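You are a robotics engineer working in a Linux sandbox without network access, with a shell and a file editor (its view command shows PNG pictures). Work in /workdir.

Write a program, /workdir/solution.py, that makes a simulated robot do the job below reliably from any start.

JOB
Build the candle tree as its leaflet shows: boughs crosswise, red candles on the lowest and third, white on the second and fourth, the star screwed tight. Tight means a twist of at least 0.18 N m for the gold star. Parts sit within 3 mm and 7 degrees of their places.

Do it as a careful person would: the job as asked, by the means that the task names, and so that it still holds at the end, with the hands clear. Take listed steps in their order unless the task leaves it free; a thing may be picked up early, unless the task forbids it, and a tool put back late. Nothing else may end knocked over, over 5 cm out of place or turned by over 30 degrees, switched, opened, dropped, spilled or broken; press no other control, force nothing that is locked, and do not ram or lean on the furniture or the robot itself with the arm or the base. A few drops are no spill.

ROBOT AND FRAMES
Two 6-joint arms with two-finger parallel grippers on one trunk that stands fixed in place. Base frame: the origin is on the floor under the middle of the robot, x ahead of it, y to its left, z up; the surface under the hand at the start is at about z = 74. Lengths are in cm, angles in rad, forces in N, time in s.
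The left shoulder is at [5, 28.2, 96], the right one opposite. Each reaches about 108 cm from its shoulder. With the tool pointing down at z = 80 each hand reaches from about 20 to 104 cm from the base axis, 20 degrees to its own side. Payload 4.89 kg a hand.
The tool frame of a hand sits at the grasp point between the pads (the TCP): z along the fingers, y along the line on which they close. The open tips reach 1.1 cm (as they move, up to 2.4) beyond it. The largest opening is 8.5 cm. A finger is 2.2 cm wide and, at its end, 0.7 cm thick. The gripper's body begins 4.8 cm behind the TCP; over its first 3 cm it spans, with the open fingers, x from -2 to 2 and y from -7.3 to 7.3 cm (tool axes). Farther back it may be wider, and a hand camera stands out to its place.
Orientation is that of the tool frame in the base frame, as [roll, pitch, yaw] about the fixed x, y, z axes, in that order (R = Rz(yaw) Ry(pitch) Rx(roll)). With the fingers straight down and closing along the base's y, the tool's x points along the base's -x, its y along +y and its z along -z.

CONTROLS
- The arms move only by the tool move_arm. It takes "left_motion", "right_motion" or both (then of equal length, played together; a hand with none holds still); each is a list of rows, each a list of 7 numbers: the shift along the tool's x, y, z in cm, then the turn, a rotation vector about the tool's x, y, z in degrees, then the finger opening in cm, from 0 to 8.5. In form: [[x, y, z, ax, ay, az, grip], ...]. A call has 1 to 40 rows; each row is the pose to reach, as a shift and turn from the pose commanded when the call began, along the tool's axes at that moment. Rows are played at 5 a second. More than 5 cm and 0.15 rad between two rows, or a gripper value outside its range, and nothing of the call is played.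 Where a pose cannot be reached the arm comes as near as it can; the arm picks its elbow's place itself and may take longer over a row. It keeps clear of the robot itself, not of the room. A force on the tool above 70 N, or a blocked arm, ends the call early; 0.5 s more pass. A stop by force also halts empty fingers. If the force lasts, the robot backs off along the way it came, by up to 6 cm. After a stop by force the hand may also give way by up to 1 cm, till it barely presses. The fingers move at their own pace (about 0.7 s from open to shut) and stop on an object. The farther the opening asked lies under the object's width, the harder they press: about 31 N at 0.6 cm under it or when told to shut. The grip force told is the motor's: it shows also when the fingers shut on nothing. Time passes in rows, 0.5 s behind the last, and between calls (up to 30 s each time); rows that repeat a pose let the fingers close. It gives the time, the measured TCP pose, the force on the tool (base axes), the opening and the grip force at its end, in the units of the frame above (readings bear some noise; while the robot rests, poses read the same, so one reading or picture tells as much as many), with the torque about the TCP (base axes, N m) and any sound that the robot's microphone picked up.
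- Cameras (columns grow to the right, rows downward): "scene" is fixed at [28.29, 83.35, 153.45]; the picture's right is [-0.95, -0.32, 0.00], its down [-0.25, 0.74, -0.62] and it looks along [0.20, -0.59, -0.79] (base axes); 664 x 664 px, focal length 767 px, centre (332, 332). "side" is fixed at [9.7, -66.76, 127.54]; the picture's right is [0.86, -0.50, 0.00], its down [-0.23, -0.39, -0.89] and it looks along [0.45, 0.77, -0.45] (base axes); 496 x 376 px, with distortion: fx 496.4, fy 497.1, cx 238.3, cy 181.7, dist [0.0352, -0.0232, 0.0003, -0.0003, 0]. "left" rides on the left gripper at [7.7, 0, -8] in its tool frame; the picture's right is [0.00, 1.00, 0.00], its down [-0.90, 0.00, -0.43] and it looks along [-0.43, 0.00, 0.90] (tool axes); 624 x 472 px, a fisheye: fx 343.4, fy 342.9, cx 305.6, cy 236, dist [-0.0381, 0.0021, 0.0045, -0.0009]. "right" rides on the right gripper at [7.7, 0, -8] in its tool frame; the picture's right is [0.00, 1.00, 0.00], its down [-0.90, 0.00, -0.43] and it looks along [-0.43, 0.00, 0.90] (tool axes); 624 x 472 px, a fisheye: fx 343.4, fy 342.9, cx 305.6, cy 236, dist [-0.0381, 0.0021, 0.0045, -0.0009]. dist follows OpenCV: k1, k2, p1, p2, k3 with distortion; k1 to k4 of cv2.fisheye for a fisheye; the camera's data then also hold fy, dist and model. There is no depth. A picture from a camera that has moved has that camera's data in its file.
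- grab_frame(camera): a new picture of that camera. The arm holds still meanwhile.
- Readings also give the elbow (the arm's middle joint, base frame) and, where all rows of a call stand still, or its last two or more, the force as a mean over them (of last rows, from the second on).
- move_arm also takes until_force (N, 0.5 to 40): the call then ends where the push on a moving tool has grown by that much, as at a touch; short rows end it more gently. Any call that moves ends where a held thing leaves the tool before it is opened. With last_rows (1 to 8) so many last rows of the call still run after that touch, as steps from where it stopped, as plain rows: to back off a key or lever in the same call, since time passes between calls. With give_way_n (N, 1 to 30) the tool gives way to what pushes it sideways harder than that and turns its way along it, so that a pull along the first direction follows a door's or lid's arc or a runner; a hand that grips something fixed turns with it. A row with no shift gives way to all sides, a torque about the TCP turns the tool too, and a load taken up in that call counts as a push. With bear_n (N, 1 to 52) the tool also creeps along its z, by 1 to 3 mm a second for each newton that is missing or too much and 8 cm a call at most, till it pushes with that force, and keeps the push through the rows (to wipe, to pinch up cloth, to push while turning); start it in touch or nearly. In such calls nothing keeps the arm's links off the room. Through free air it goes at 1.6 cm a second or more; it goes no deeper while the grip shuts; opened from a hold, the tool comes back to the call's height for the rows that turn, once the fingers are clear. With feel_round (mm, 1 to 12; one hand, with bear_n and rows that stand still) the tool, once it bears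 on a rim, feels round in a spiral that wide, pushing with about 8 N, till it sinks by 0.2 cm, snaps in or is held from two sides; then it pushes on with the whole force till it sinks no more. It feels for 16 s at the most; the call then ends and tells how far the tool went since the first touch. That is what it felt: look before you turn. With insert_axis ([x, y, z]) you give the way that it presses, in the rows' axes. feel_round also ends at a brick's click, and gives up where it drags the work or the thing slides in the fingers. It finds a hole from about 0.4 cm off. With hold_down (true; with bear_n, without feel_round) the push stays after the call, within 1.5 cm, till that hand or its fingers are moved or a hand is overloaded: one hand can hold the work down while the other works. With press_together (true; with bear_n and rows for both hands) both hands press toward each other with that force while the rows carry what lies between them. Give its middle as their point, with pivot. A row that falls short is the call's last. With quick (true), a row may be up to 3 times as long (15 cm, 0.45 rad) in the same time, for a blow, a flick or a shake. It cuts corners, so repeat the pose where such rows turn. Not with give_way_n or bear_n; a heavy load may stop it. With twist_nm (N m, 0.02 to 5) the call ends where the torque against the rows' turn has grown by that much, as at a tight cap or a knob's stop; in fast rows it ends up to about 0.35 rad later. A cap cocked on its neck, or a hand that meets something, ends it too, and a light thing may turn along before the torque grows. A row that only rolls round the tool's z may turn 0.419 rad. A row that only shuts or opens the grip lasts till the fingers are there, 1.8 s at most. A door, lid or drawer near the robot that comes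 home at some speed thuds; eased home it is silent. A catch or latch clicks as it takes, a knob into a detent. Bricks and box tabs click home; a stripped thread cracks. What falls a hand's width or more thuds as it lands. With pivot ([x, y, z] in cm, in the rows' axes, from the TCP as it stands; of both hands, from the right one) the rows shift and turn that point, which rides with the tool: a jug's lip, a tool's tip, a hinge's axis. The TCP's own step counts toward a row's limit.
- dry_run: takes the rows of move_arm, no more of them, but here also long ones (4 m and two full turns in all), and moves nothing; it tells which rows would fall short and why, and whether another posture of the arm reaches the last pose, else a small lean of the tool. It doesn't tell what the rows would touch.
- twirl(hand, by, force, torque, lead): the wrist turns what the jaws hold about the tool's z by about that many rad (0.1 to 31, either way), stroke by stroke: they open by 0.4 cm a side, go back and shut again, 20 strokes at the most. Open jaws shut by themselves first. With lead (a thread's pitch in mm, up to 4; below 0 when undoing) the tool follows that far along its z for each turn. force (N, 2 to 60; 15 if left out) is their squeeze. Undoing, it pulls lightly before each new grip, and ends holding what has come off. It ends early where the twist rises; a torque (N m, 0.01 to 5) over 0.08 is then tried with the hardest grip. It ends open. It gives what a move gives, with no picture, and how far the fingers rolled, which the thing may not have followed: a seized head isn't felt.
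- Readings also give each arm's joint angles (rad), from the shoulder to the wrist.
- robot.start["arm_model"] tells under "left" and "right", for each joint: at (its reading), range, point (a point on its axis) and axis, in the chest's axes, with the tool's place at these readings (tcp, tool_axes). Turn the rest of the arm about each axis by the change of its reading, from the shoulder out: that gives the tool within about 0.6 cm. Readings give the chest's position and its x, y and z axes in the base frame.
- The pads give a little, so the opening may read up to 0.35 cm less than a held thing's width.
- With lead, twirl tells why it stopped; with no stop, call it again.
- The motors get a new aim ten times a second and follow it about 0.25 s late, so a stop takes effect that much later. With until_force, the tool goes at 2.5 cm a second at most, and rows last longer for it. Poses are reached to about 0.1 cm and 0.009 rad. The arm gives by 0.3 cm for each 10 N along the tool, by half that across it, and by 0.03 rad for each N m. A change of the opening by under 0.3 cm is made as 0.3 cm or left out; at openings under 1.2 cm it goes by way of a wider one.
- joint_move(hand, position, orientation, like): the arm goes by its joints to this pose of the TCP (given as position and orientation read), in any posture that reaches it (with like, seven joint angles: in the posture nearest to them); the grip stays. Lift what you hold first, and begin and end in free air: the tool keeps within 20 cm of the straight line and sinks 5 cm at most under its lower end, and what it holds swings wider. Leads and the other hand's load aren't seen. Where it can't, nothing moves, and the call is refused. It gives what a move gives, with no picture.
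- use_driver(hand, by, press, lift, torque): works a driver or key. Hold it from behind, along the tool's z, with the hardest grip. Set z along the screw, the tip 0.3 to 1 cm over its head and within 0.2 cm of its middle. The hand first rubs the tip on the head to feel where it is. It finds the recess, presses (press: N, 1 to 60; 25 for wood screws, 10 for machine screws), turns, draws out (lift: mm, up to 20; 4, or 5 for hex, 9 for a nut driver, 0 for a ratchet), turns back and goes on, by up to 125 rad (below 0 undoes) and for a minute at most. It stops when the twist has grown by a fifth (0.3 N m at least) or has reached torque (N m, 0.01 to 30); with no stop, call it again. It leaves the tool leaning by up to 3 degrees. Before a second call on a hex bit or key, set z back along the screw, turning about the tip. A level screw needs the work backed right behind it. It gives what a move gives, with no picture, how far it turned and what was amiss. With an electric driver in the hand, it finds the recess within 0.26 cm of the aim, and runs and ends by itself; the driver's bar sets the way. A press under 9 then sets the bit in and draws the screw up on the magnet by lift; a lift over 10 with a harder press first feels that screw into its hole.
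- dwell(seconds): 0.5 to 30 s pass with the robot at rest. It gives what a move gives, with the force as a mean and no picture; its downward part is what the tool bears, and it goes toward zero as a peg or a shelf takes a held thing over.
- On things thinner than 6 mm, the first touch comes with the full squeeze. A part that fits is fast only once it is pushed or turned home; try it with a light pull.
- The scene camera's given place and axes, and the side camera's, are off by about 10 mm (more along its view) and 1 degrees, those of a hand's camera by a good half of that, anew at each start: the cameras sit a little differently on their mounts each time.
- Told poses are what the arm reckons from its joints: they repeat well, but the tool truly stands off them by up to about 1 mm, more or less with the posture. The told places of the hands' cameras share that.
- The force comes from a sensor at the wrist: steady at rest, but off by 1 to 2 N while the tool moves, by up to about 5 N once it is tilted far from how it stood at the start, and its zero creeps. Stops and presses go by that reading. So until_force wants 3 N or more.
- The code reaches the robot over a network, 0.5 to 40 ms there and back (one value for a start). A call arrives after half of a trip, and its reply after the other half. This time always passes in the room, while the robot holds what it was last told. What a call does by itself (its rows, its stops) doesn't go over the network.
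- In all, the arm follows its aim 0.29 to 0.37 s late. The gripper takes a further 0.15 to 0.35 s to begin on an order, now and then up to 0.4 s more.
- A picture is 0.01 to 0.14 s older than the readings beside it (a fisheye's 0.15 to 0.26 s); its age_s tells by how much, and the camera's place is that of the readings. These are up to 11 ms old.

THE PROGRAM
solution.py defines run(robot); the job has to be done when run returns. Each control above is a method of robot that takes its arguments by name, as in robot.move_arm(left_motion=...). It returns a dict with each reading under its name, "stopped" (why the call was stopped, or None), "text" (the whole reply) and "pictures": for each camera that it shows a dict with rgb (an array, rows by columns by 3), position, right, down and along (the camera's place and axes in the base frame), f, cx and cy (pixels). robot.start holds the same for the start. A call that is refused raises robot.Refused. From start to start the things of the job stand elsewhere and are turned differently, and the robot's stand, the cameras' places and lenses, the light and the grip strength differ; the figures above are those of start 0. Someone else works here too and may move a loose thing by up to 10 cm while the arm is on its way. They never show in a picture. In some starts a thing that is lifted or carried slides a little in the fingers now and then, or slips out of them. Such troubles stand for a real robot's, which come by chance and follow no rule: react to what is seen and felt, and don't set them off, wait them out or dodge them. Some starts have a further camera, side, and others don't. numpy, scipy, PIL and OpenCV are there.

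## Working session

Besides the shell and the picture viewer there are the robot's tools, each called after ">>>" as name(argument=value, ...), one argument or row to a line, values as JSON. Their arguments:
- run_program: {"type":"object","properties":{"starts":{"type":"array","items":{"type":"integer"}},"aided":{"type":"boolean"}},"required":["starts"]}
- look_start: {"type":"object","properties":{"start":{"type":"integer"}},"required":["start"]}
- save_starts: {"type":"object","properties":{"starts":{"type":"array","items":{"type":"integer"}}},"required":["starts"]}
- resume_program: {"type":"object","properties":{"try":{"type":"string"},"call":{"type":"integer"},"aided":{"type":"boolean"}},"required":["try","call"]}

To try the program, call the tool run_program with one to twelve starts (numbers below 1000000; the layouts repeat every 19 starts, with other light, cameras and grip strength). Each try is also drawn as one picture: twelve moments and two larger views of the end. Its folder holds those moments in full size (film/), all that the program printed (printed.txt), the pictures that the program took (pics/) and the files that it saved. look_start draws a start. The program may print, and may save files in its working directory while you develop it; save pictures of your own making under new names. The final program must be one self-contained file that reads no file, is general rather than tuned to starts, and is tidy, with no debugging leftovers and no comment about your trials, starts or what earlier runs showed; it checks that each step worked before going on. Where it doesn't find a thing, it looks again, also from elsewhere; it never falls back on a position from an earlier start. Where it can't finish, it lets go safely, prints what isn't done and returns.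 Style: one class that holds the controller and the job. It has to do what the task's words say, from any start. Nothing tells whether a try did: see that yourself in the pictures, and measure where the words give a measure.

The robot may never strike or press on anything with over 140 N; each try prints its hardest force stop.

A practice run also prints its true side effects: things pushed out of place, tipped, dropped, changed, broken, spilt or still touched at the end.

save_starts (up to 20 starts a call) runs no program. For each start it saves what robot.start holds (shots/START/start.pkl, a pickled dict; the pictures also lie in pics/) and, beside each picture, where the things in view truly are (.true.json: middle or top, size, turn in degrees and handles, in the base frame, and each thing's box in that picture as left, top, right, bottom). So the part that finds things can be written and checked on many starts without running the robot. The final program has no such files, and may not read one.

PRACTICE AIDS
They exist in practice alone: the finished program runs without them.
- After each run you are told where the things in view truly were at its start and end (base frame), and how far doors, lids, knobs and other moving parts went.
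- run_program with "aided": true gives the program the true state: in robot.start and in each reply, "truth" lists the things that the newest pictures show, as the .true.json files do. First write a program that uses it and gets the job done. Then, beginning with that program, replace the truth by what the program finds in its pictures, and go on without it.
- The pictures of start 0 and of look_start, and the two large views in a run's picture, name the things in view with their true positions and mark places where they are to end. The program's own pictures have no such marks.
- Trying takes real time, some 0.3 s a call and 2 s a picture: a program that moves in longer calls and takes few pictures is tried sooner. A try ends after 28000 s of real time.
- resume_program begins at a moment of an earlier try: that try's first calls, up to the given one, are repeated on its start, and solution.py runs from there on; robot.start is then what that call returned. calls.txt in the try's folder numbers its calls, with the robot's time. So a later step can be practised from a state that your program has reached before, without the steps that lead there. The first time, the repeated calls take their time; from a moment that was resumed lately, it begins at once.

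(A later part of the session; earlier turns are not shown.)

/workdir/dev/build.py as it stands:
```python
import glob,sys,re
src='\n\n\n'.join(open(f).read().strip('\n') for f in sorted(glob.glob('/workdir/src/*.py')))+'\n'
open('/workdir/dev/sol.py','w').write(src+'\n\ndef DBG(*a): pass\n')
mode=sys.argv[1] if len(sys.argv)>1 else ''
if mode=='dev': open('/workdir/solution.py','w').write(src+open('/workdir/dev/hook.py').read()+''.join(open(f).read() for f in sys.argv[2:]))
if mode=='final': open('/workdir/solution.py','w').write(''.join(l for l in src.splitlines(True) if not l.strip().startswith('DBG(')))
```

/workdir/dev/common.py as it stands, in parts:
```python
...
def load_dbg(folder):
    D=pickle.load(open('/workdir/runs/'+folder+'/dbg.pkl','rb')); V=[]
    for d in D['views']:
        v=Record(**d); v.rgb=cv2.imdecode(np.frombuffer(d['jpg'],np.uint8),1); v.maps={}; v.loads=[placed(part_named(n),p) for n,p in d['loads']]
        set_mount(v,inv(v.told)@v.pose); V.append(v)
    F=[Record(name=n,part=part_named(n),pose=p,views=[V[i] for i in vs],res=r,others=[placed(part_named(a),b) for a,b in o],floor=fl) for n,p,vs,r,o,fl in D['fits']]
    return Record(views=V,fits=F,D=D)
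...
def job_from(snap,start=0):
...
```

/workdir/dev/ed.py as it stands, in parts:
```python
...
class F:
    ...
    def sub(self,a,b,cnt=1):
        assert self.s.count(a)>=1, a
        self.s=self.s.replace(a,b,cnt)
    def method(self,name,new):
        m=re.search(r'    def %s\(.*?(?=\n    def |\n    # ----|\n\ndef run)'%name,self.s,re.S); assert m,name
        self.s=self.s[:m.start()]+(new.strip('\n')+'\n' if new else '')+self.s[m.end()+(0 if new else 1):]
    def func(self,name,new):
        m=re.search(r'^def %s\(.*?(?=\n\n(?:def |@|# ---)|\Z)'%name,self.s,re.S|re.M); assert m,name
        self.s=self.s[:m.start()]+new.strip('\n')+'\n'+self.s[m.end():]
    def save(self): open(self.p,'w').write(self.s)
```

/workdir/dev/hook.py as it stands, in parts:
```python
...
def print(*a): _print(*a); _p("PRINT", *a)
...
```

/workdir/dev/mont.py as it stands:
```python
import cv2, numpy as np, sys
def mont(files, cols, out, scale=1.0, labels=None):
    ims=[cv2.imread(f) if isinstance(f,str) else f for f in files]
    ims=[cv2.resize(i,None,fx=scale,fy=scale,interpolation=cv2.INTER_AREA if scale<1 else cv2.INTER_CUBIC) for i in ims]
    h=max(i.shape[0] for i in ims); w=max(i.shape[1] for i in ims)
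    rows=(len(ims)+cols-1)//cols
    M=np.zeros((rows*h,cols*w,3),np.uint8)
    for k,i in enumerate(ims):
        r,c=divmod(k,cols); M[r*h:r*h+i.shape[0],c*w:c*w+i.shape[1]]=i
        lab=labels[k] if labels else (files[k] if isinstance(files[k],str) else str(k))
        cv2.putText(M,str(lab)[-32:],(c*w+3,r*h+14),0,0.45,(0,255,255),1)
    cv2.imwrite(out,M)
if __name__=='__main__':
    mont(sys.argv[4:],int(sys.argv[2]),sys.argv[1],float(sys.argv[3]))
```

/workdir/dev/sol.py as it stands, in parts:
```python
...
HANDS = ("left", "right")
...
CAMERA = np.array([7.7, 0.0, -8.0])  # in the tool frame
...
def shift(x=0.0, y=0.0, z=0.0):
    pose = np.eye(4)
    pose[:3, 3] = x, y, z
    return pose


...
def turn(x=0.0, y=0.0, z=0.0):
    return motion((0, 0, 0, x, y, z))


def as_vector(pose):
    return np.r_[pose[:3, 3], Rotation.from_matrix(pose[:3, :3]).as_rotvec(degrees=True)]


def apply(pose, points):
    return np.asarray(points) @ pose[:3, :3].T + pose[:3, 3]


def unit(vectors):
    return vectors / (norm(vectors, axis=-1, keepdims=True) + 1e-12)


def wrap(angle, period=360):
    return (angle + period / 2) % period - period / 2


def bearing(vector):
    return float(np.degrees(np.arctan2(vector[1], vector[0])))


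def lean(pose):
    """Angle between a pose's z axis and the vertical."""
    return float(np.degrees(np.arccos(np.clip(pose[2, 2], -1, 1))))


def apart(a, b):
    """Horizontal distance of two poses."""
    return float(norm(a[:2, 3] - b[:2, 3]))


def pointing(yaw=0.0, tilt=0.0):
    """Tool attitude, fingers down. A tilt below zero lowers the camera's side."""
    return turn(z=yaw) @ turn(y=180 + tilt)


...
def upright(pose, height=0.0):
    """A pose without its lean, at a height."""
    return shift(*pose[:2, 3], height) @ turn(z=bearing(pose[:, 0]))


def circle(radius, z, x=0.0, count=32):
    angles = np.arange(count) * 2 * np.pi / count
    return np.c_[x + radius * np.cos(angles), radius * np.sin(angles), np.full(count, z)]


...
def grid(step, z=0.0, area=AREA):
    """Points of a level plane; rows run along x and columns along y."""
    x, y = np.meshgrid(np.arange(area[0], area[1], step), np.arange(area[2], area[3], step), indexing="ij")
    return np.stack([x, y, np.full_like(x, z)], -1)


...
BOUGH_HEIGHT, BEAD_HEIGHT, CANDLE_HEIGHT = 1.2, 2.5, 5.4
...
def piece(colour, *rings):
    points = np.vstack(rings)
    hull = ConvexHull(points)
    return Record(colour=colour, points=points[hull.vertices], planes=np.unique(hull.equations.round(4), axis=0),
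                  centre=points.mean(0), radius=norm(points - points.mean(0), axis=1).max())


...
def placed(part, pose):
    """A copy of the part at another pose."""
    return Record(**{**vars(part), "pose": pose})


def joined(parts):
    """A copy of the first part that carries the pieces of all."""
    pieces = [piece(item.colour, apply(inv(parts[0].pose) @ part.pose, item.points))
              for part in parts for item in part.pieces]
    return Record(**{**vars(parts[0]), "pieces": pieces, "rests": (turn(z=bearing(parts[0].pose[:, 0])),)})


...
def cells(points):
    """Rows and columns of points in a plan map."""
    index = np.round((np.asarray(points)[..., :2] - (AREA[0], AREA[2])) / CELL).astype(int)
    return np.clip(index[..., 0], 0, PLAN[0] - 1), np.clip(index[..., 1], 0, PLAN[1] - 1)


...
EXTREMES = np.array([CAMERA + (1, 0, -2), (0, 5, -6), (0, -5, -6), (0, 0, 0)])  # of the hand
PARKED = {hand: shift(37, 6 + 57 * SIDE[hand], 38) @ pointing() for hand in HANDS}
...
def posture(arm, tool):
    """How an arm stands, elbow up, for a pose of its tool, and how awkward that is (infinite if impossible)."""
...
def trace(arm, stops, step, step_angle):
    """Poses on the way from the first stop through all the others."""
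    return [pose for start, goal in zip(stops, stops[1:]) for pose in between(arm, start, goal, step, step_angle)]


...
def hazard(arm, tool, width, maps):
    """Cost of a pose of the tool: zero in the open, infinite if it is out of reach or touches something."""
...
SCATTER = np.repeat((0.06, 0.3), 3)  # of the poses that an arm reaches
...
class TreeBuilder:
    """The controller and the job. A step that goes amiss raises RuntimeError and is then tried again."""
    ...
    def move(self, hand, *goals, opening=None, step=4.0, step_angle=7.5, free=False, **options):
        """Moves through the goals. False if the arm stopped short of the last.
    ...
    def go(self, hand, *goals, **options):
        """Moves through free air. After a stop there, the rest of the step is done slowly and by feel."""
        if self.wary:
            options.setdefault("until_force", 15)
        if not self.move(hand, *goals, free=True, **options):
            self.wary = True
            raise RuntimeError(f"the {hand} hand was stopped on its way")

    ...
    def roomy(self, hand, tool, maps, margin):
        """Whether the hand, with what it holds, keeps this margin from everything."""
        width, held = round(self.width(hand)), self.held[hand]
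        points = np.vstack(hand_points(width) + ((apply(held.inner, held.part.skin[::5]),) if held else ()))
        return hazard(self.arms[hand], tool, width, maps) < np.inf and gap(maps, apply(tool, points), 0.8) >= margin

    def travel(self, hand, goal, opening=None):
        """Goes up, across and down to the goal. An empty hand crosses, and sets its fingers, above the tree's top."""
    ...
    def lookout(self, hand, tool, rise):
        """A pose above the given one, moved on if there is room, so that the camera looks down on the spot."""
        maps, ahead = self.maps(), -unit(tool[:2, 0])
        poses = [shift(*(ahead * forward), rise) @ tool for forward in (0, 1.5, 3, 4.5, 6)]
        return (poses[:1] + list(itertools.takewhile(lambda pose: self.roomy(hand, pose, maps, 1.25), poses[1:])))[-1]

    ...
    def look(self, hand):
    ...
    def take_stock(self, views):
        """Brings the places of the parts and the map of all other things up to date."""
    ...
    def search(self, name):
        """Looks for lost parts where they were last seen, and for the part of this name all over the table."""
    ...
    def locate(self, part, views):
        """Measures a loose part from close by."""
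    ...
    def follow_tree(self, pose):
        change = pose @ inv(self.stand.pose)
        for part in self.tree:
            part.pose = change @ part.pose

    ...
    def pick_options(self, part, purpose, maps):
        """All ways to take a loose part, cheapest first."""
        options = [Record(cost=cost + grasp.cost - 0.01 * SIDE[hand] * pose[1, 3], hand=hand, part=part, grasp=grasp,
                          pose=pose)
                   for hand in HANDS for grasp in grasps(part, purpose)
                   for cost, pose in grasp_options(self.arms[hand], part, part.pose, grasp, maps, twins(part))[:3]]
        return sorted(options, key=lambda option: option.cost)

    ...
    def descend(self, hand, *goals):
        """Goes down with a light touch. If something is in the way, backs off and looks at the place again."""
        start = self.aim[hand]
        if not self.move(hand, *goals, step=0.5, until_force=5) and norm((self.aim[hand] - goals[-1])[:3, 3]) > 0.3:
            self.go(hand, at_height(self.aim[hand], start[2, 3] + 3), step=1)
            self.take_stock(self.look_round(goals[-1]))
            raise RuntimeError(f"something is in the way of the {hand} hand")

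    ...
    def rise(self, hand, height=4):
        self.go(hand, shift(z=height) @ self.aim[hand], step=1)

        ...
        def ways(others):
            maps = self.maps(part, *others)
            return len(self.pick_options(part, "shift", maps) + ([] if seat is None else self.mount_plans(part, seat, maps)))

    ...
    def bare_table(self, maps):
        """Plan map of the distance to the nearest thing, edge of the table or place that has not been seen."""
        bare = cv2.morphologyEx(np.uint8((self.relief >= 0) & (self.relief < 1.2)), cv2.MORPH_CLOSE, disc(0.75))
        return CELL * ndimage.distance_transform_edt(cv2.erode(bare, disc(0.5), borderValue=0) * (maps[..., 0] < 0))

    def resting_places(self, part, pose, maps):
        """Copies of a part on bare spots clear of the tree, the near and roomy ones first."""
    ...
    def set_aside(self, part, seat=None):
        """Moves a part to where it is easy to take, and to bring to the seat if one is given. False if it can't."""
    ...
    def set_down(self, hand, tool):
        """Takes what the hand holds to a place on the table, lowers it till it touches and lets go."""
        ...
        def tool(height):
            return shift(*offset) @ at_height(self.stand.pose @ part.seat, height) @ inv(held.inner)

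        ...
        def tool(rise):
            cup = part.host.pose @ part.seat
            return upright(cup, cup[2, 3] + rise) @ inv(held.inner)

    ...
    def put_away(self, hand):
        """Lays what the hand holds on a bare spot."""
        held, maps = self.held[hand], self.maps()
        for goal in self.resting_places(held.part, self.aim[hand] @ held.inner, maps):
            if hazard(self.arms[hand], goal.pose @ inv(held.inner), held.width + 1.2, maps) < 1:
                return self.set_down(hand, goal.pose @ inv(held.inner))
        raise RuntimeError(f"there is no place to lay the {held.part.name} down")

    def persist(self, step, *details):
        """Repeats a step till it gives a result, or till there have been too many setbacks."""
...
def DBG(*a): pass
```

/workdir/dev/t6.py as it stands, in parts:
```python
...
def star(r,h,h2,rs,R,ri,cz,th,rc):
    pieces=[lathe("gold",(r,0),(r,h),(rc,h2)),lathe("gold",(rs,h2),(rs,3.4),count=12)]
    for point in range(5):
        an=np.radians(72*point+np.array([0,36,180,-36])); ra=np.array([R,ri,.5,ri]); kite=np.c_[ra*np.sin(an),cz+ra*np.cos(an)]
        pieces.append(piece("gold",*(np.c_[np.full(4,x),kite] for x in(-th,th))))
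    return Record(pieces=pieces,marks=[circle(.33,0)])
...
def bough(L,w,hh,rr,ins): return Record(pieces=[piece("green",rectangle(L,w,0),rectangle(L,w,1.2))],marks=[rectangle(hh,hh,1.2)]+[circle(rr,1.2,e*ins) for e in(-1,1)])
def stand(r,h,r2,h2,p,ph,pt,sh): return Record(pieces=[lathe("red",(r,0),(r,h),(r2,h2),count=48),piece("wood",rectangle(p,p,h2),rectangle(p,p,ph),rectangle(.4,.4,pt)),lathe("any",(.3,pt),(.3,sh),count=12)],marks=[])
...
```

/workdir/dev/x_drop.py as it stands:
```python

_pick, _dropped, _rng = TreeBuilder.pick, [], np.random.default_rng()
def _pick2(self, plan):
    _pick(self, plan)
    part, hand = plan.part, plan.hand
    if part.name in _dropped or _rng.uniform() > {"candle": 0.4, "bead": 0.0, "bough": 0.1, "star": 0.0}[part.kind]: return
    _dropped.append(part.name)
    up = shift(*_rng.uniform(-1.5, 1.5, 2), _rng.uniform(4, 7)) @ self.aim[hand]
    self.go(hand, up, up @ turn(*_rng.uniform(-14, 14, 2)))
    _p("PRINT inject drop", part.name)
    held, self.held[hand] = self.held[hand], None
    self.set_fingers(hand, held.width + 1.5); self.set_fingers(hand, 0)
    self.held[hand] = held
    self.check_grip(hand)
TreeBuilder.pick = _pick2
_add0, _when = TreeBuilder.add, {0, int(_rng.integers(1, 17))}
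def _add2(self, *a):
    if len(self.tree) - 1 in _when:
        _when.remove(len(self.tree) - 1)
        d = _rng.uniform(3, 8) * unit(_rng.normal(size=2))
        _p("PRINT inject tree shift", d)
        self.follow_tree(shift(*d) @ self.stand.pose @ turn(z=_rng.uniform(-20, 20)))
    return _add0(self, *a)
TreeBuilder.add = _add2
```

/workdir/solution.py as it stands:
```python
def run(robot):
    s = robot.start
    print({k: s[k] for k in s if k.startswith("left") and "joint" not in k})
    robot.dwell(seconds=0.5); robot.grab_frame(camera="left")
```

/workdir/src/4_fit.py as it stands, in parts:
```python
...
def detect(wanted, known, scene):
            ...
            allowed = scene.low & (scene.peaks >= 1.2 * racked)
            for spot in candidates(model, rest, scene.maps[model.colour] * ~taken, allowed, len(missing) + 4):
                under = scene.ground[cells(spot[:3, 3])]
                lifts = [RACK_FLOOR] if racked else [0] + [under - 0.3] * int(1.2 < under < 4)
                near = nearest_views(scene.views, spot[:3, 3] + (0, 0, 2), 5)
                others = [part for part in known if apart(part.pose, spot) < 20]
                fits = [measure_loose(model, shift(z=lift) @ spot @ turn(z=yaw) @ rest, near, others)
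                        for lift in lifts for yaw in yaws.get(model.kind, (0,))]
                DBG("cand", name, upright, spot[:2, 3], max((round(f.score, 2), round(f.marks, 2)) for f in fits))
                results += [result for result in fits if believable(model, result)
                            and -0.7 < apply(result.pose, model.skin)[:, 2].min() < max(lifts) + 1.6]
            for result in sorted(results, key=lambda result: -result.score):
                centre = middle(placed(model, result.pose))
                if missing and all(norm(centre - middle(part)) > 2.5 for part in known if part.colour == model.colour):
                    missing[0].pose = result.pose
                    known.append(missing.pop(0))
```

View /workdir/dev/m.png

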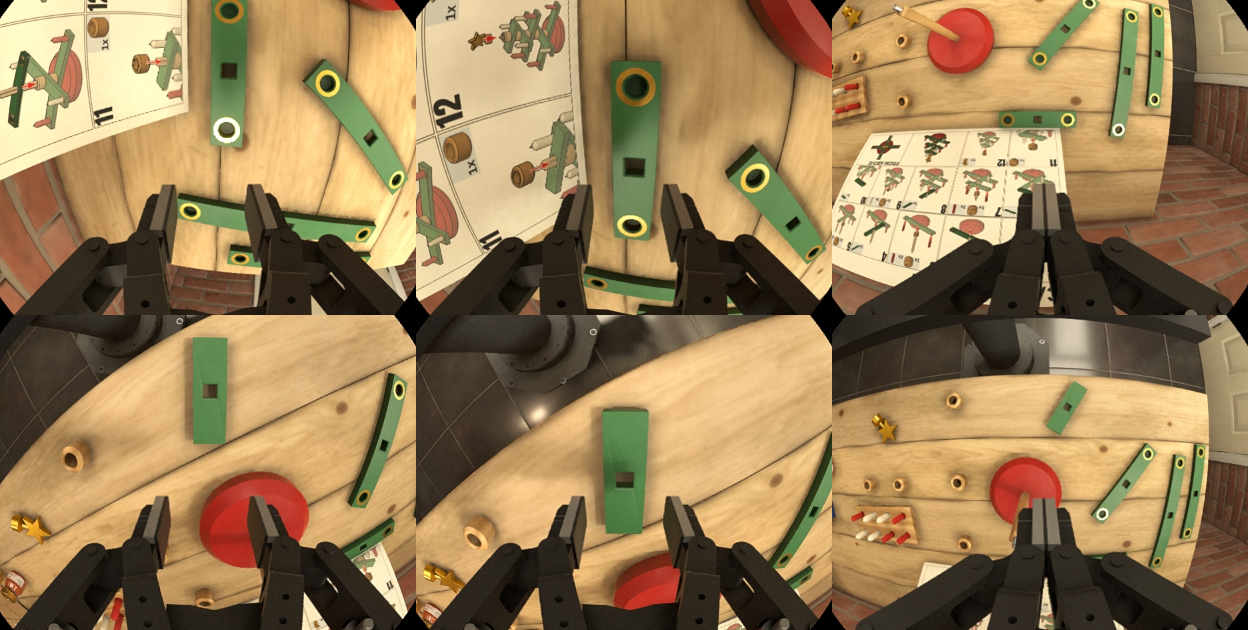

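```bash
cd /workdir && cp -r src src_bak_027 && cat dev/ed.py && cat > dev/e.py <<'EOF'
from ed import F
f = F('5_plan')
f.sub('''EXTREMES = np.array([CAMERA + (1, 0, -2), (0, 5, -6), (0, -5, -6), (0, 0, 0)])  # of the hand''',
'''HAND_EXTREMES = np.array([CAMERA + (1, 0, -2), (0, 5, -6), (0, -5, -6), (0, 0, 0), (-4, 0, -10), (0, 0, -15)])''')
f.sub('''cdist(apply(tool, EXTREMES), arm.neighbour)''', '''cdist(apply(tool, HAND_EXTREMES), arm.neighbour)''')
f.sub('''    return Record(twist=heading + roll, strain=np.inf if spare < 0 or out < 10 else max(0.0, 1 - spare), links=links,
                  upper_arm=np.array([arm.base, elbow - arm.forearm_offset * side]) + arm.upper_offset * side)
''', '''    return Record(twist=heading + roll, strain=np.inf if spare < 0 or out < 10 else max(0.0, 1 - spare),
                  links=links, elbow=elbow, side=side)


def upper_arm(arm, tool):
    """Points along an arm's upper link and in the joint housings at its ends."""
    stance = posture(arm, tool)
    ends = np.array([arm.base, stance.elbow - arm.forearm_offset * stance.side]) + arm.upper_offset * stance.side
    return np.vstack([np.linspace(*ends, 12), ends + np.outer((2, 6), stance.side)])
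''')
f.save()
f = F('6_job')
f.sub('''np.linspace(*posture(arm, PARKED[hand]).upper_arm, 12)''', '''upper_arm(arm, PARKED[hand])''')
f.sub('''        self.failures, self.wary, self.trim = 0, False, 0.0
        self.chance''', '''        self.failures, self.balks, self.trim = 0, dict.fromkeys(HANDS, 0), 0.0
        self.chance''')
f.sub('''        self.failures, self.wary, self.trim = 0, False, 0.0
        for _''', '''        self.failures, self.balks, self.trim = 0, dict.fromkeys(HANDS, 0), 0.0
        for _''')
f.method('go', '''    def go(self, hand, *goals, **options):
        """Moves through free air. A hand that is balked backs off, and does the rest of the step by feel."""
        start = self.aim[hand]
        if self.balks[hand] or self.trim:
            options.setdefault("until_force", 15)
        if not self.move(hand, *goals, free=True, **options):
            self.balks[hand] += 1
            way = [start] + trace(self.arms[hand], (start, *goals), 1.0, 5)
            reached = np.argmin([norm(as_vector(inv(pose) @ self.aim[hand]) / SCATTER) for pose in way])
            self.move(hand, *way[reached::-1][:5], free=True, until_force=15)
            raise RuntimeError(f"the {hand} hand was stopped on its way")
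''')
f.method('lookout', '''    def lookout(self, hand, tool, rise):
        """A pose above the given one, moved on if there is room, so that the camera looks down on the spot."""
        maps, pose, onward = self.maps(), shift(z=rise) @ tool, shift(*-1.5 * unit(tool[:2, 0]))
        for _ in range(0 if self.balks[hand] else 4):
            if self.roomy(hand, onward @ pose, maps, 1.25):
                pose = onward @ pose
        return pose
''')
f.sub('''        After repeated setbacks the choice varies, so that the same plan does not fail again and again."""
        for plan in sorted(plans, key=lambda plan: plan.cost + self.chance.uniform(0, self.failures // 2)):''',
'''"""
        for plan in sorted(plans, key=lambda plan: plan.cost + self.handicap(plan.hand)):''')
f.sub('''"""The cheapest plan that is in reach.

"""''', '''"""The cheapest plan that is in reach."""''')
f.sub('''    def first_reachable(''', '''    def handicap(self, hand):
        """An extra cost that varies the choices after setbacks, so that one plan does not fail again and again."""
        return 2 * self.balks[hand] + self.chance.uniform(0, self.failures // 2)

    def first_reachable(''')
f.sub('''4, maps) + abs(yaw) / 200, hand, tool)''', '''4, maps) + abs(yaw) / 200 + self.handicap(hand), hand, tool)''')
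f.sub('''            return worst + apart(self.aim[hand], star.pose) / 20 + abs(bearing(-tool(yaw + 90)[:, 0])) / 500
''', '''            return (worst + self.handicap(hand) + apart(self.aim[hand], star.pose) / 20
                    + abs(bearing(-tool(yaw + 90)[:, 0])) / 500)
''')
f.sub('''            self.wary, self.trim = True, min(self.trim + 0.5, 1.5)
''', '''            self.trim = min(self.trim + 0.5, 1.5)
''')
f.sub('''        if not plan:
            raise RuntimeError(f"there is no room to mount''', '''        if not plan:
            held.tries = 0
            raise RuntimeError(f"there is no room to mount''')
f.sub('''        return ways(near) > ways([]) and any(self.set_aside(other) for other in near[:3])
''', '''        return (ways(near) > ways([]) and any(self.set_aside(other) for other in near[:3])) or self.drag_clear(part)

    def drag_clear(self, part):
        """Draws a hemmed-in bough toward the open with the fingertips on its top. False if that gains no room."""
        if part.kind != "bough":
            return False
        maps, points = self.maps(part), apply(part.pose, part.skin[::20])
        room = np.minimum(self.bare_table(maps), 4)
        offset = max(circle(4, 0, count=16), key=lambda way: room[cells([points + way / 2, points + way])].mean())
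        plans = []
        for hand, yaw in itertools.product(HANDS, (0, 180, 30, 150, -30, -150)):
            tools = [shift(*way) @ part.pose @ shift(z=BOUGH_HEIGHT + 2.4) @ pointing(yaw) for way in ((0,), offset)]
            cost = sum(hazard(self.arms[hand], tool, 1.5, maps) for tool in tools) + abs(wrap(yaw, 180)) / 30
            plans += [Record(cost=cost, hand=hand, tools=tools)] * int(cost < np.inf)
        plan = room[cells(points + offset)].mean() > room[cells(points)].mean() + 0.4 and self.first_reachable(plans)
        if not plan:
            return False
        DBG("drag", part.name, offset, plan.hand, plan.cost)
        self.travel(plan.hand, shift(z=5) @ plan.tools[0], opening=1.5)
        self.locate(part, [self.look(plan.hand)])
        part.pose, part.last_seen = None, part.pose
        self.descend(plan.hand, shift(z=0.5) @ plan.tools[0])
        if not self.move(plan.hand, shift(z=-0.6) @ plan.tools[0], step=0.1, until_force=3):
            self.move(plan.hand, shift(*offset) @ self.aim[plan.hand], step=0.3, bear_n=6)
        self.rise(plan.hand)
        return True
''')
f.method('put_away', '''    def put_away(self, hand):
        """Sets what the hand holds on a bare spot, upright if it is held from its top."""
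        held, maps = self.held[hand], self.maps()
        pose = self.aim[hand] @ held.inner
        for goal in self.resting_places(held.part, upright(pose) if lean(held.inner) > 135 else pose, maps):
            if hazard(self.arms[hand], goal.pose @ inv(held.inner), held.width + 1.2, maps) < 1:
                return self.set_down(hand, goal.pose @ inv(held.inner))
        raise RuntimeError(f"there is no place to lay the {held.part.name} down")
''')
f.sub('''            self.follow_tree(shift(*(whole.pose - self.stand.pose)[:2, 3]) @ self.stand.pose)
''', '''            facing = whole.pose[:, 0] @ self.stand.pose[:, 0] > 0
            self.follow_tree(upright(whole.pose) @ turn(z=0 if facing else 180))
''')
f.save()
f = F('3_parts')
f.func('joined', '''def joined(parts):
    """The stand and what sits on it as one part."""
    if len(parts) == 1:
        return placed(parts[0], parts[0].pose)
    seats = [(part, inv(parts[0].pose) @ part.pose) for part in parts]
    pieces = [piece(item.colour, apply(seat, item.points)) for part, seat in seats for item in part.pieces]
    skin = np.vstack([apply(seat, part.skin) for part, seat in seats])
    return Record(**{**vars(parts[0]), "kind": "tree", "colour": "red and green", "pieces": pieces, "skin": skin})
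''')
f.save()
f = F('4_fit')
f.sub('''4.6, 3.8)
''', '''4.6, 3.8)
    maps["red and green"] = np.minimum(maps["red"] + maps["green"], 1)
''')
f.sub('''180 if part.kind in ("bough", "star") else 1''', '''180 if part.kind in ("bough", "star", "tree") else 1''')
f.sub('''range(0, period, 3 if part.kind == "bough" else 12)''', '''range(0, period, 3 if part.kind in ("bough", "tree") else 12)''')
f.sub('''allowed = scene.low & (scene.peaks >= 1.2 * racked)''', '''allowed = scene.peaks > 2 if model.kind == "tree" else scene.low & (scene.peaks >= 1.2 * racked)''')
f.sub('''{"stand": (0, 30, 60)} if upright else {"bead": range(0, 180, 20), "candle": (0, 180)}''',
 '''({"stand": (0, 30, 60), "tree": (0, 90)} if standing
                    else {"bead": range(0, 180, 20), "candle": (0, 180)})''')
f.sub('''            upright = lean(rest) < 45
            racked = upright and''', '''            standing = lean(rest) < 45
            racked = standing and''')
f.save()
EOF
cd dev && python e.py && cd .. && python dev/build.py final && grep -n "wary" src/*.py; sed -n 40,70p dev/common.py; grep -n "^stock\|not where\|^post\|SHIFT\|shift" runs/026_start10/log.txt | head -12 | cut -c1-170; cat dev/x_drop.py | head -50
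```

```text
import re
class F:
    def __init__(self,p): self.p='/workdir/src/'+p; self.s=open(self.p).read()
    def sub(self,a,b,cnt=1):
        assert self.s.count(a)>=1, a
        self.s=self.s.replace(a,b,cnt)
    def method(self,name,new):
        m=re.search(r'    def %s\(.*?(?=\n    def |\n    # ----|\n\ndef run)'%name,self.s,re.S); assert m,name
        self.s=self.s[:m.start()]+(new.strip('\n')+'\n' if new else '')+self.s[m.end()+(0 if new else 1):]
    def func(self,name,new):
        m=re.search(r'^def %s\(.*?(?=\n\n(?:def |@|# ---)|\Z)'%name,self.s,re.S|re.M); assert m,name
        self.s=self.s[:m.start()]+new.strip('\n')+'\n'+self.s[m.end():]
    def save(self): open(self.p,'w').write(self.s)Traceback (most recent call last):
  File "/workdir/dev/e.py", line 2, in <module>
    f = F('5_plan')
  File "/workdir/dev/ed.py", line 3, in __init__
    def __init__(self,p): self.p='/workdir/src/'+p; self.s=open(self.p).read()
                                                           ~~~~^^^^^^^^
FileNotFoundError: [Errno 2] No such file or directory: '/workdir/src/5_plan'
sed: can't read dev/common.py: No such file or directory
grep: runs/026_start10/log.txt: No such file or directory
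cat: dev/x_drop.py: No such file or directory
```

```bash
cd /workdir/dev && sed -i "s#self.p='/workdir/src/'+p;#self.p='/workdir/src/'+p.replace('.py','')+'.py';#" ed.py && python e.py && cd .. && sed -i 's/DBG("cand", name, upright,/DBG("cand", name, standing,/' src/4_fit.py && python dev/build.py final && grep -n "wary" src/*.py; cd /workdir; sed -n 40,70p dev/common.py; grep -n "^stock\|stand is not\|^post" runs/026_start10/log.txt | head -12 | cut -c1-150; cat dev/x_drop.py | head -50
```

```text
def load_dbg(folder):
    D=pickle.load(open('/workdir/runs/'+folder+'/dbg.pkl','rb')); V=[]
    for d in D['views']:
        v=Record(**d); v.rgb=cv2.imdecode(np.frombuffer(d['jpg'],np.uint8),1); v.maps={}; v.loads=[placed(part_named(n),p) for n,p in d['loads']]
        set_mount(v,inv(v.told)@v.pose); V.append(v)
    F=[Record(name=n,part=part_named(n),pose=p,views=[V[i] for i in vs],res=r,others=[placed(part_named(a),b) for a,b in o],floor=fl) for n,p,vs,r,o,fl in D['fits']]
    return Record(views=V,fits=F,D=D)
def truth_of(v,name):
    T=[t for t in v.truth or [] if name in t['name']]
    return np.array(T[0]['centre'])-(0,0,74) if T else None
class Refused(Exception): pass
def job_from(snap,start=0):
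    class R:
        class Refused(Exception): pass
    R.start=pickle.load(open(f'/workdir/shots/{start}/start.pkl','rb'))
    J=TreeBuilder(R); S=pickle.load(open('/workdir/runs/'+snap,'rb')); pool=[J.stand]+J.loose; S.pop('setbacks',0); S.pop('arms',0)
    for k,v in S.items():
        if isinstance(v,list):
            parts=[]
            for name,pose,seen,host,seat in v:
                p=pool.pop([q.name for q in pool].index(name)); p.pose,p.last_seen,p.host,p.seat=pose,seen,host,seat; parts.append(p)
            setattr(J,k,parts)
        elif isinstance(v,np.ndarray): setattr(J,k,v.astype(getattr(J,k).dtype))
        elif v is not None: setattr(J,k,v)
    for p in J.tree+J.loose: p.host=p.host and [q for q in J.tree if q.name==p.host][0]
    return J
103:stock [] cpu 34
145:stock [] cpu 43
166:PRINT Trying again: the stand is not where it was.
190:post [38.68 27.02] -2.41 (array([-0.12, -0.08,  0.05]), -0.4)
390:stock [] cpu 66
542:stock [] cpu 76
641:stock [] cpu 83
661:PRINT Trying again: the stand is not where it was.
695:stock [] cpu 90
716:PRINT Trying again: the stand is not where it was.
739:stock [] cpu 96
760:PRINT Trying again: the stand is not where it was.

_pick, _dropped, _rng = TreeBuilder.pick, [], np.random.default_rng()
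def _pick2(self, plan):
    _pick(self, plan)
    part, hand = plan.part, plan.hand
    if part.name in _dropped or _rng.uniform() > {"candle": 0.4, "bead": 0.0, "bough": 0.1, "star": 0.0}[part.kind]: return
    _dropped.append(part.name)
    up = shift(*_rng.uniform(-1.5, 1.5, 2), _rng.uniform(4, 7)) @ self.aim[hand]
    self.go(hand, up, up @ turn(*_rng.uniform(-14, 14, 2)))
    _p("PRINT inject drop", part.name)
    held, self.held[hand] = self.held[hand], None
    self.set_fingers(hand, held.width + 1.5); self.set_fingers(hand, 0)
    self.held[hand] = held
    self.check_grip(hand)
TreeBuilder.pick = _pick2
_add0, _when = TreeBuilder.add, {0, int(_rng.integers(1, 17))}
def _add2(self, *a):
    if len(self.tree) - 1 in _when:
        _when.remove(len(self.tree) - 1)
        d = _rng.uniform(3, 8) * unit(_rng.normal(size=2))
        _p("PRINT inject tree shift", d)
        self.follow_tree(shift(*d) @ self.stand.pose @ turn(z=_rng.uniform(-20, 20)))
    return _add0(self, *a)
TreeBuilder.add = _add2
```

```bash
cd /workdir/dev && cat > t_tree.py <<'EOF'
from common import *
import glob, re
rng = np.random.default_rng(0)
for run in sys.argv[1:]:
    D = load_dbg(run); L = open(f'/workdir/runs/{run}/log.txt').read().split('\n')
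    n, last, cases = 0, 0, {}
    for l in L:
        if l.startswith('ADDED'): n += 1
        if l.startswith('    look'): last = int(l.split()[1])
        if l.startswith('stock') and n: cases[n] = last
    cases[n] = last if n == 19 else cases.get(n, last)
    for n, last in cases.items():
        J = job_from(glob.glob(f'/workdir/runs/{run}/snap{n}_*')[0].split('runs/')[1]); V = D.views[last - 6:last + 1]
        true = J.stand.pose.copy(); far = norm(np.mean([v.pose[:2, 3] for v in V], 0) - true[:2, 3])
        if far > 22 or min(v.pose[2, 3] for v in V) < 38: continue
        J.follow_tree(shift(*rng.uniform(-7, 7, 2)) @ true @ turn(z=rng.uniform(-40, 40))); J.post_measured = False
        t = time.time(); J.take_stock(V)
        print(run, n, round(far), as_vector(inv(true) @ J.stand.pose)[[0, 1, 5]], round(time.time() - t), flush=True)
EOF
(OMP_NUM_THREADS=1 python t_tree.py 026_start10 026_start2 023_start17 023_start19 023_start20 > t1.txt 2>&1 & sleep 3; OMP_NUM_THREADS=1 python t_tree.py 024_start12 024_start3 024_start5 028_start31 028_start34 > t2.txt 2>&1; wait); cat t1.txt t2.txt
```

```text
026_start10 5 4 [-0.03  0.    0.03] 10
026_start2 19 4 [ 0.04  0.03 -0.51] 10
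023_start17 4 15 [-0.02 -0.04  0.04] 10
023_start17 19 4 [-0.   -0.05 -0.49] 10
023_start19 19 5 [-0.06  0.17 -0.44] 13
023_start20 19 4 [-0.05  0.04 -0.31] 8
024_start12 19 4 [ 0.06  0.   -0.27] 10
024_start3 5 14 [-0.01  0.02  0.14] 18
024_start3 8 20 [-0.11 -0.07 -0.04] 12
024_start5 5 14 [ 0.01 -0.03 -0.01] 9
024_start5 8 20 [ 0.1  -0.11 -0.03] 9
024_start5 19 3 [-0.02 -0.06 -0.38] 6
028_start31 19 4 [-0.02  0.03 -0.4 ] 6
028_start34 19 7 [-0.06 -0.   -0.62] 11
```

```bash
cd /workdir && cat > dev/x_drag.py <<'EOF'

def _build(self):
    self.persist(self.prepare)
    for b in self.boughs:
        before = b.pose
        ok = self.drag_clear(b)
        if ok: self.search(b.name)
        print(b.name, ok, (b.pose - before)[:3, 3], round(wrap(bearing(b.pose[:, 0]) - bearing(before[:, 0]), 180)))
TreeBuilder.build = _build
EOF
python dev/build.py dev dev/x_drag.py
```

```text
(no output)
```

>>> run_program(
  starts=[31,24],
  aided=true,
)

```text
start 31: the program ran to its end; ended at 127 s after 74 calls; force stops 0; side effects: none; picture: runs/032_start31/film.png
truly, at the start (base frame, cm): red tree stand middle [51.6, 13.7, 85.5], turned 58.0 degrees; longest green bough middle [57.3, 44.6, 74.6], turned 174.0 degrees; red candle middle [57.1, -12.8, 77.3], turned 93.0 degrees; red candle middle [61.8, -17.1, 77.3], turned 93.0 degrees; wooden bead middle [50.2, -12.8, 75.2], turned -9.0 degrees; long green bough middle [52.8, 51.5, 74.6], turned -4.0 degrees; white candle middle [57.6, -21.8, 77.3], turned 93.0 degrees; white candle middle [62.3, -26.1, 77.3], turned 93.0 degrees; wooden bead middle [62.2, 1.2, 75.2], turned -20.0 degrees; middle green bough middle [50.1, 32.9, 74.6], turned -38.0 degrees; red candle middle [57.8,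 -26.3, 77.3], turned 93.0 degrees; red candle middle [61.6, -12.6, 77.3], turned 93.0 degrees; wooden bead middle [49.6, 1.1, 75.2], turned 38.0 degrees; short green bough middle [64.8, 28.1, 74.6], turned -90.0 degrees; white candle middle [57.3, -17.3, 77.3], turned 93.0 degrees; white candle middle [62.1, -21.6, 77.3], turned 93.0 degrees
truly, at the end (base frame, cm): red tree stand middle [51.6, 13.7, 85.5], turned 58.0 degrees; longest green bough middle [57.3, 44.6, 74.6], turned 174.0 degrees; red candle middle [57.1, -12.8, 77.3], turned 93.0 degrees; red candle middle [61.8, -17.1, 77.3], turned 93.0 degrees; wooden bead middle [50.2, -12.8, 75.2], turned -9.0 degrees; long green bough middle [52.8, 51.5, 74.6], turned -4.0 degrees; white candle middle [57.6, -21.8, 77.3], turned 93.0 degrees; white candle middle [62.3, -26.1, 77.3], turned 93.0 degrees; wooden bead middle [62.2, 1.2, 75.2], turned -20.0 degrees; middle green bough middle [50.1, 32.9, 74.6], turned -38.0 degrees; red candle middle [57.8, -26.3, 77.3], turned 93.0 degrees; red candle middle [61.6, -12.6, 77.3], turned 93.0 degrees; wooden bead middle [49.6, 1.1, 75.2], turned 38.0 degrees; short green bough middle [64.8, 28.1, 74.6], turned -90.0 degrees; white candle middle [57.3, -17.3, 77.3], turned 93.0 degrees; white candle middle [62.1, -21.6, 77.3], turned 93.0 degrees
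26 cm bough False [0. 0. 0.] 0
22 cm bough False [0. 0. 0.] 0
18 cm bough False [0. 0. 0.] 0
14 cm bough False [0. 0. 0.] 0
10 cm bough False [0. 0. 0.] 0
The candle tree is built and its star is tight.

start 24: the program ran to its end; ended at 126 s after 74 calls; force stops 0; side effects: none; picture: runs/032_start24/film.png
truly, at the start (base frame, cm): red tree stand middle [45.3, 25.1, 85.5], turned 123.0 degrees; longest green bough middle [38.8, 49.8, 74.6], turned 1.0 degrees; red candle middle [48.9, 2.3, 77.3], turned 92.0 degrees; red candle middle [53.6, -2.1, 77.3], turned 92.0 degrees; wooden bead middle [32.8, 12.2, 75.2], turned -166.0 degrees; long green bough middle [44.6, 61.7, 74.6], turned -5.0 degrees; white candle middle [49.2, -6.7, 77.3], turned 92.0 degrees; white candle middle [53.9, -11.0, 77.3], turned 92.0 degrees; wooden bead middle [30.3, -18.5, 75.2], turned 61.0 degrees; middle green bough middle [39.9, 43.7, 74.6], turned 9.0 degrees; red candle middle [49.4, -11.2, 77.3], turned 92.0 degrees; red candle middle [53.4, 2.4, 77.3], turned 92.0 degrees; wooden bead middle [49.4, -23.4, 75.2], turned -108.0 degrees; short green bough middle [38.8, 55.1, 74.6], turned -5.0 degrees; white candle middle [49.1, -2.2, 77.3], turned 92.0 degrees; white candle middle [53.7, -6.6, 77.3], turned 92.0 degrees
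truly, at the end (base frame, cm): red tree stand middle [45.3, 25.1, 85.5], turned 123.0 degrees; longest green bough middle [38.8, 49.8, 74.6], turned 1.0 degrees; red candle middle [48.9, 2.3, 77.3], turned 92.0 degrees; red candle middle [53.6, -2.1, 77.3], turned 92.0 degrees; wooden bead middle [32.8, 12.2, 75.2], turned -166.0 degrees; long green bough middle [44.6, 61.7, 74.6], turned -5.0 degrees; white candle middle [49.2, -6.7, 77.3], turned 92.0 degrees; white candle middle [53.9, -11.0, 77.3], turned 92.0 degrees; wooden bead middle [30.3, -18.5, 75.2], turned 61.0 degrees; middle green bough middle [39.9, 43.7, 74.6], turned 9.0 degrees; red candle middle [49.4, -11.2, 77.3], turned 92.0 degrees; red candle middle [53.4, 2.4, 77.3], turned 92.0 degrees; wooden bead middle [49.4, -23.4, 75.2], turned -108.0 degrees; short green bough middle [38.8, 55.1, 74.6], turned -5.0 degrees; white candle middle [49.1, -2.2, 77.3], turned 92.0 degrees; white candle middle [53.7, -6.6, 77.3], turned 92.0 degrees
26 cm bough False [0. 0. 0.] 0
22 cm bough False [0. 0. 0.] 0
18 cm bough False [0. 0. 0.] 0
14 cm bough False [0. 0. 0.] 0
10 cm bough False [0. 0. 0.] 0
The candle tree is built and its star is tight.
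```

```bash
cd /workdir/dev && cat > t_drag.py <<'EOF'
from common import *
import glob, sol
for x, y, yaw in ((64.8, 28.1, 90), (66.6, 28, 90), (66.6, 20, 90), (52.9, 48.4, -4), (53, 54.6, -4)):
    J = job_from(glob.glob('/workdir/runs/028_start31/snap1_*')[0].split('runs/')[1])
    part = [p for p in J.loose if p.name.startswith('14')][0]; part.pose = shift(x, y) @ turn(z=yaw)
    maps, points = J.maps(part), apply(part.pose, part.skin[::20])
    room = np.minimum(J.bare_table(maps), 4)
    offset = max(circle(4, 0, count=16), key=lambda way: room[cells([points + way / 2, points + way])].mean())
    costs = [sum(hazard(J.arms[h], shift(*w) @ part.pose @ shift(z=3.6) @ pointing(a), 1.5, maps) for w in ((0,), offset)) for h in HANDS for a in (0, 180, 30, 150, -30, -150, 90, -90)]
    print((x, y), len(J.pick_options(part, 'shift', maps)), offset, room[cells(points)].mean().round(2), room[cells(points + offset)].mean().round(2), np.array(costs))
EOF
python t_drag.py
```

```text
(64.8, 28.1) 8 [-1.53  3.7   0.  ] 3.1 3.81 [inf inf inf inf inf inf inf -0. inf inf inf inf inf inf inf inf]
(66.6, 28) 0 [-3.7   1.53  0.  ] 1.54 3.69 [ inf  inf  inf  inf  inf  inf  inf 1.75  inf  inf  inf  inf  inf  inf  inf  inf]
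(66.6, 20) 0 [-4.  0.  0.] 1.33 3.57 [inf inf inf inf inf inf inf inf inf inf inf inf inf inf inf inf]
(52.9, 48.4) 0 [-0. -4.  0.] 1.52 4.0 [inf inf inf inf inf inf  2.  2. inf inf inf inf inf inf inf inf]
(53, 54.6) 0 [4. 0. 0.] 1.04 1.23 [inf inf inf inf inf inf 1.2 1.2 inf inf inf inf inf inf inf inf]
```

```bash
cd /workdir && cat > dev/e.py <<'EOF'
from ed import F
f = F('6_job')
f.method('drag_clear', '''    def drag_clear(self, bough):
        """Draws a hemmed-in bough toward the open with the fingertips on its top. False if that gains no room."""
        maps, points = self.maps(bough), apply(bough.pose, bough.skin[::20])
        room = np.minimum(self.bare_table(maps), 4)
        offset = max(circle(4, 0, count=16), key=lambda way: room[cells([points + way / 2, points + way])].mean())
        plans = []
        for hand, yaw, tilt in itertools.product(HANDS, (-90, 90), (0, -22, 22)):
            tool = bough.pose @ shift(z=BOUGH_HEIGHT + 0.6 + abs(tilt) / 50) @ pointing(yaw, tilt) @ shift(z=-2.4)
            tools = [tool, shift(*offset) @ tool]
            cost = abs(tilt) / 20 + sum(hazard(self.arms[hand], pose, 1.5, maps) for pose in tools)
            if cost < np.inf:
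                plans.append(Record(cost=cost, hand=hand, tools=tools))
        plan = room[cells(points + offset)].mean() > room[cells(points)].mean() + 0.4 and self.first_reachable(plans)
        if not plan:
            return False
        DBG("drag", bough.name, offset, plan.hand, plan.cost)
        hand, tool = plan.hand, plan.tools[0]
        self.travel(hand, shift(z=6) @ tool, opening=1.5)
        self.locate(bough, [self.look(hand)])
        self.descend(hand, tool)
        bough.pose, bough.last_seen = None, bough.pose
        if not self.move(hand, shift(z=-1.2) @ tool, step=0.1, until_force=3):
            self.move(hand, shift(*offset) @ self.aim[hand], step=0.3, bear_n=6)
        self.rise(hand)
        return True
''')
f.sub('''        return (ways(near) > ways([]) and any(self.set_aside(other) for other in near[:3])) or self.drag_clear(part)
''', '''        return (ways(near) > ways([]) and any(self.set_aside(other) for other in near[:3])
                or part.kind == "bough" and self.drag_clear(part))
''')
f.sub('''"""Sets a part aside, or else the neighbour that is most in its way. False if neither helps."""''',
      '''"""Sets a part aside, or else the neighbour that is most in its way, or drags it. False if nothing helps."""''')
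f.save()
EOF
cd dev && python e.py && cd .. && cat > dev/x_drag.py <<'EOF'

def _build(self):
    self.persist(self.prepare)
    _first, _bare = TreeBuilder.first_reachable, TreeBuilder.bare_table
    for k, b in enumerate(self.boughs[1:] * 2):
        before = b.pose
        way = unit(np.array([50., 36.]) - before[:2, 3]) * (1 if k < 4 else -1)
        TreeBuilder.bare_table = lambda s, m: np.clip(0.2 * (grid(CELL)[..., :2] - before[:2, 3]) @ way, -9, 4)
        TreeBuilder.first_reachable = lambda s, plans: _first(s, [p for p in plans if (lean(p.tools[0]) < 170) == (k in (1, 3, 4, 6))])
        ok = self.drag_clear(b)
        if ok: self.search(b.name)
        print(b.name, ok, 4 * way, (b.pose - before)[:3, 3], round(wrap(bearing(b.pose[:, 0]) - bearing(before[:, 0]), 180)))
    raise RuntimeError("drag test only")
TreeBuilder.build = _build
EOF
ls runs/028_start31/snap1_*; python dev/resume.py runs/028_start31/snap1_* dev/x_drag.py
```

```text
runs/028_start31/snap1_132.pkl
```

>>> resume_program(
  try="028_start31",
  call=132,
  aided=true,
)

```text
start 31: the program ran to its end; ended at 577 s after 230 calls; force stops 0; side effects: none; picture: runs/033_start31/film.png
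truly, at the start (base frame, cm): red tree stand middle [51.6, 13.7, 85.5], turned 58.0 degrees; longest green bough middle [57.3, 44.6, 74.6], turned 174.0 degrees; red candle middle [57.1, -12.8, 77.3], turned 93.0 degrees; red candle middle [61.8, -17.1, 77.3], turned 93.0 degrees; wooden bead middle [50.2, -12.8, 75.2], turned -9.0 degrees; long green bough middle [52.8, 51.5, 74.6], turned -4.0 degrees; white candle middle [57.6, -21.8, 77.3], turned 93.0 degrees; white candle middle [62.3, -26.1, 77.3], turned 93.0 degrees; wooden bead middle [62.2, 1.2, 75.2], turned -20.0 degrees; middle green bough middle [50.1, 32.9, 74.6], turned -38.0 degrees; red candle middle [57.8, -26.3, 77.3], turned 93.0 degrees; red candle middle [61.6, -12.6, 77.3], turned 93.0 degrees; wooden bead middle [49.6, 1.1, 75.2], turned 38.0 degrees; short green bough middle [64.8, 28.1, 74.6], turned -90.0 degrees; white candle middle [57.3, -17.3, 77.3], turned 93.0 degrees; white candle middle [62.1, -21.6, 77.3], turned 93.0 degrees
truly, at the end (base frame, cm): red tree stand middle [51.6, 13.7, 85.5], turned 58.0 degrees; longest green bough middle [51.6, 13.6, 77.8], turned -121.0 degrees; red candle middle [57.1, -12.8, 77.3], turned 93.0 degrees; red candle middle [61.8, -17.1, 77.3], turned 93.0 degrees; wooden bead middle [50.2, -12.8, 75.2], turned -9.0 degrees; long green bough middle [53.6, 49.4, 74.6], turned -4.0 degrees; white candle middle [57.6, -21.8, 77.3], turned 93.0 degrees; white candle middle [62.3, -26.1, 77.3], turned 93.0 degrees; wooden bead middle [62.2, 1.2, 75.2], turned -20.0 degrees; middle green bough middle [50.1, 30.9, 74.6], turned -38.0 degrees; red candle middle [57.8, -26.3, 77.3], turned 93.0 degrees; red candle middle [61.6, -12.6, 77.3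], turned 93.0 degrees; wooden bead middle [49.6, 1.1, 75.2], turned 38.0 degrees; short green bough middle [77.1, 43.1, 74.6], turned -135.0 degrees; white candle middle [57.3, -17.3, 77.3], turned 93.0 degrees; white candle middle [62.1, -21.6, 77.3], turned 93.0 degrees
22 cm bough True [-0.71 -3.94] [ 0.03 -3.84 -0.  ] -1
18 cm bough True [-0.14  4.  ] [-0.03  1.92 -0.  ] 0
14 cm bough True [-3.87 -1.  ] [-3.64 -1.41 -0.03] 0
10 cm bough True [2.29 3.28] [ 0.75  0.83 -0.  ] 0
22 cm bough True [0.95 3.89] [ 0.8   1.81 -0.  ] 0
18 cm bough True [ 0.3  -3.99] [-0.01 -3.96 -0.  ] 0
14 cm bough True [3.89 0.93] [3.64 1.46 0.  ] 0
10 cm bough True [-2.27 -3.29] [-2.82 -2.76  0.  ] 0
The job is not done: drag test only. Not on the tree: 22 cm bough, 18 cm bough, 14 cm bough, 10 cm bough, star, red candle, white candle, red candle, white candle, red candle, white candle, red candle, white candle, bead, bead, bead, bead, bead
```

```bash
cd /workdir && cat > dev/x_flip.py <<'EOF'

_site = TreeBuilder.site_cost
def _site2(self, *a):
    c = _site(self, *a)
    return c if c == np.inf else (-abs(a[0][1, 0]) if self.stand.pose[0, 3] < 36 else -c)
TreeBuilder.site_cost = _site2
EOF
python dev/build.py dev dev/x_flip.py
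```

```text
(no output)
```

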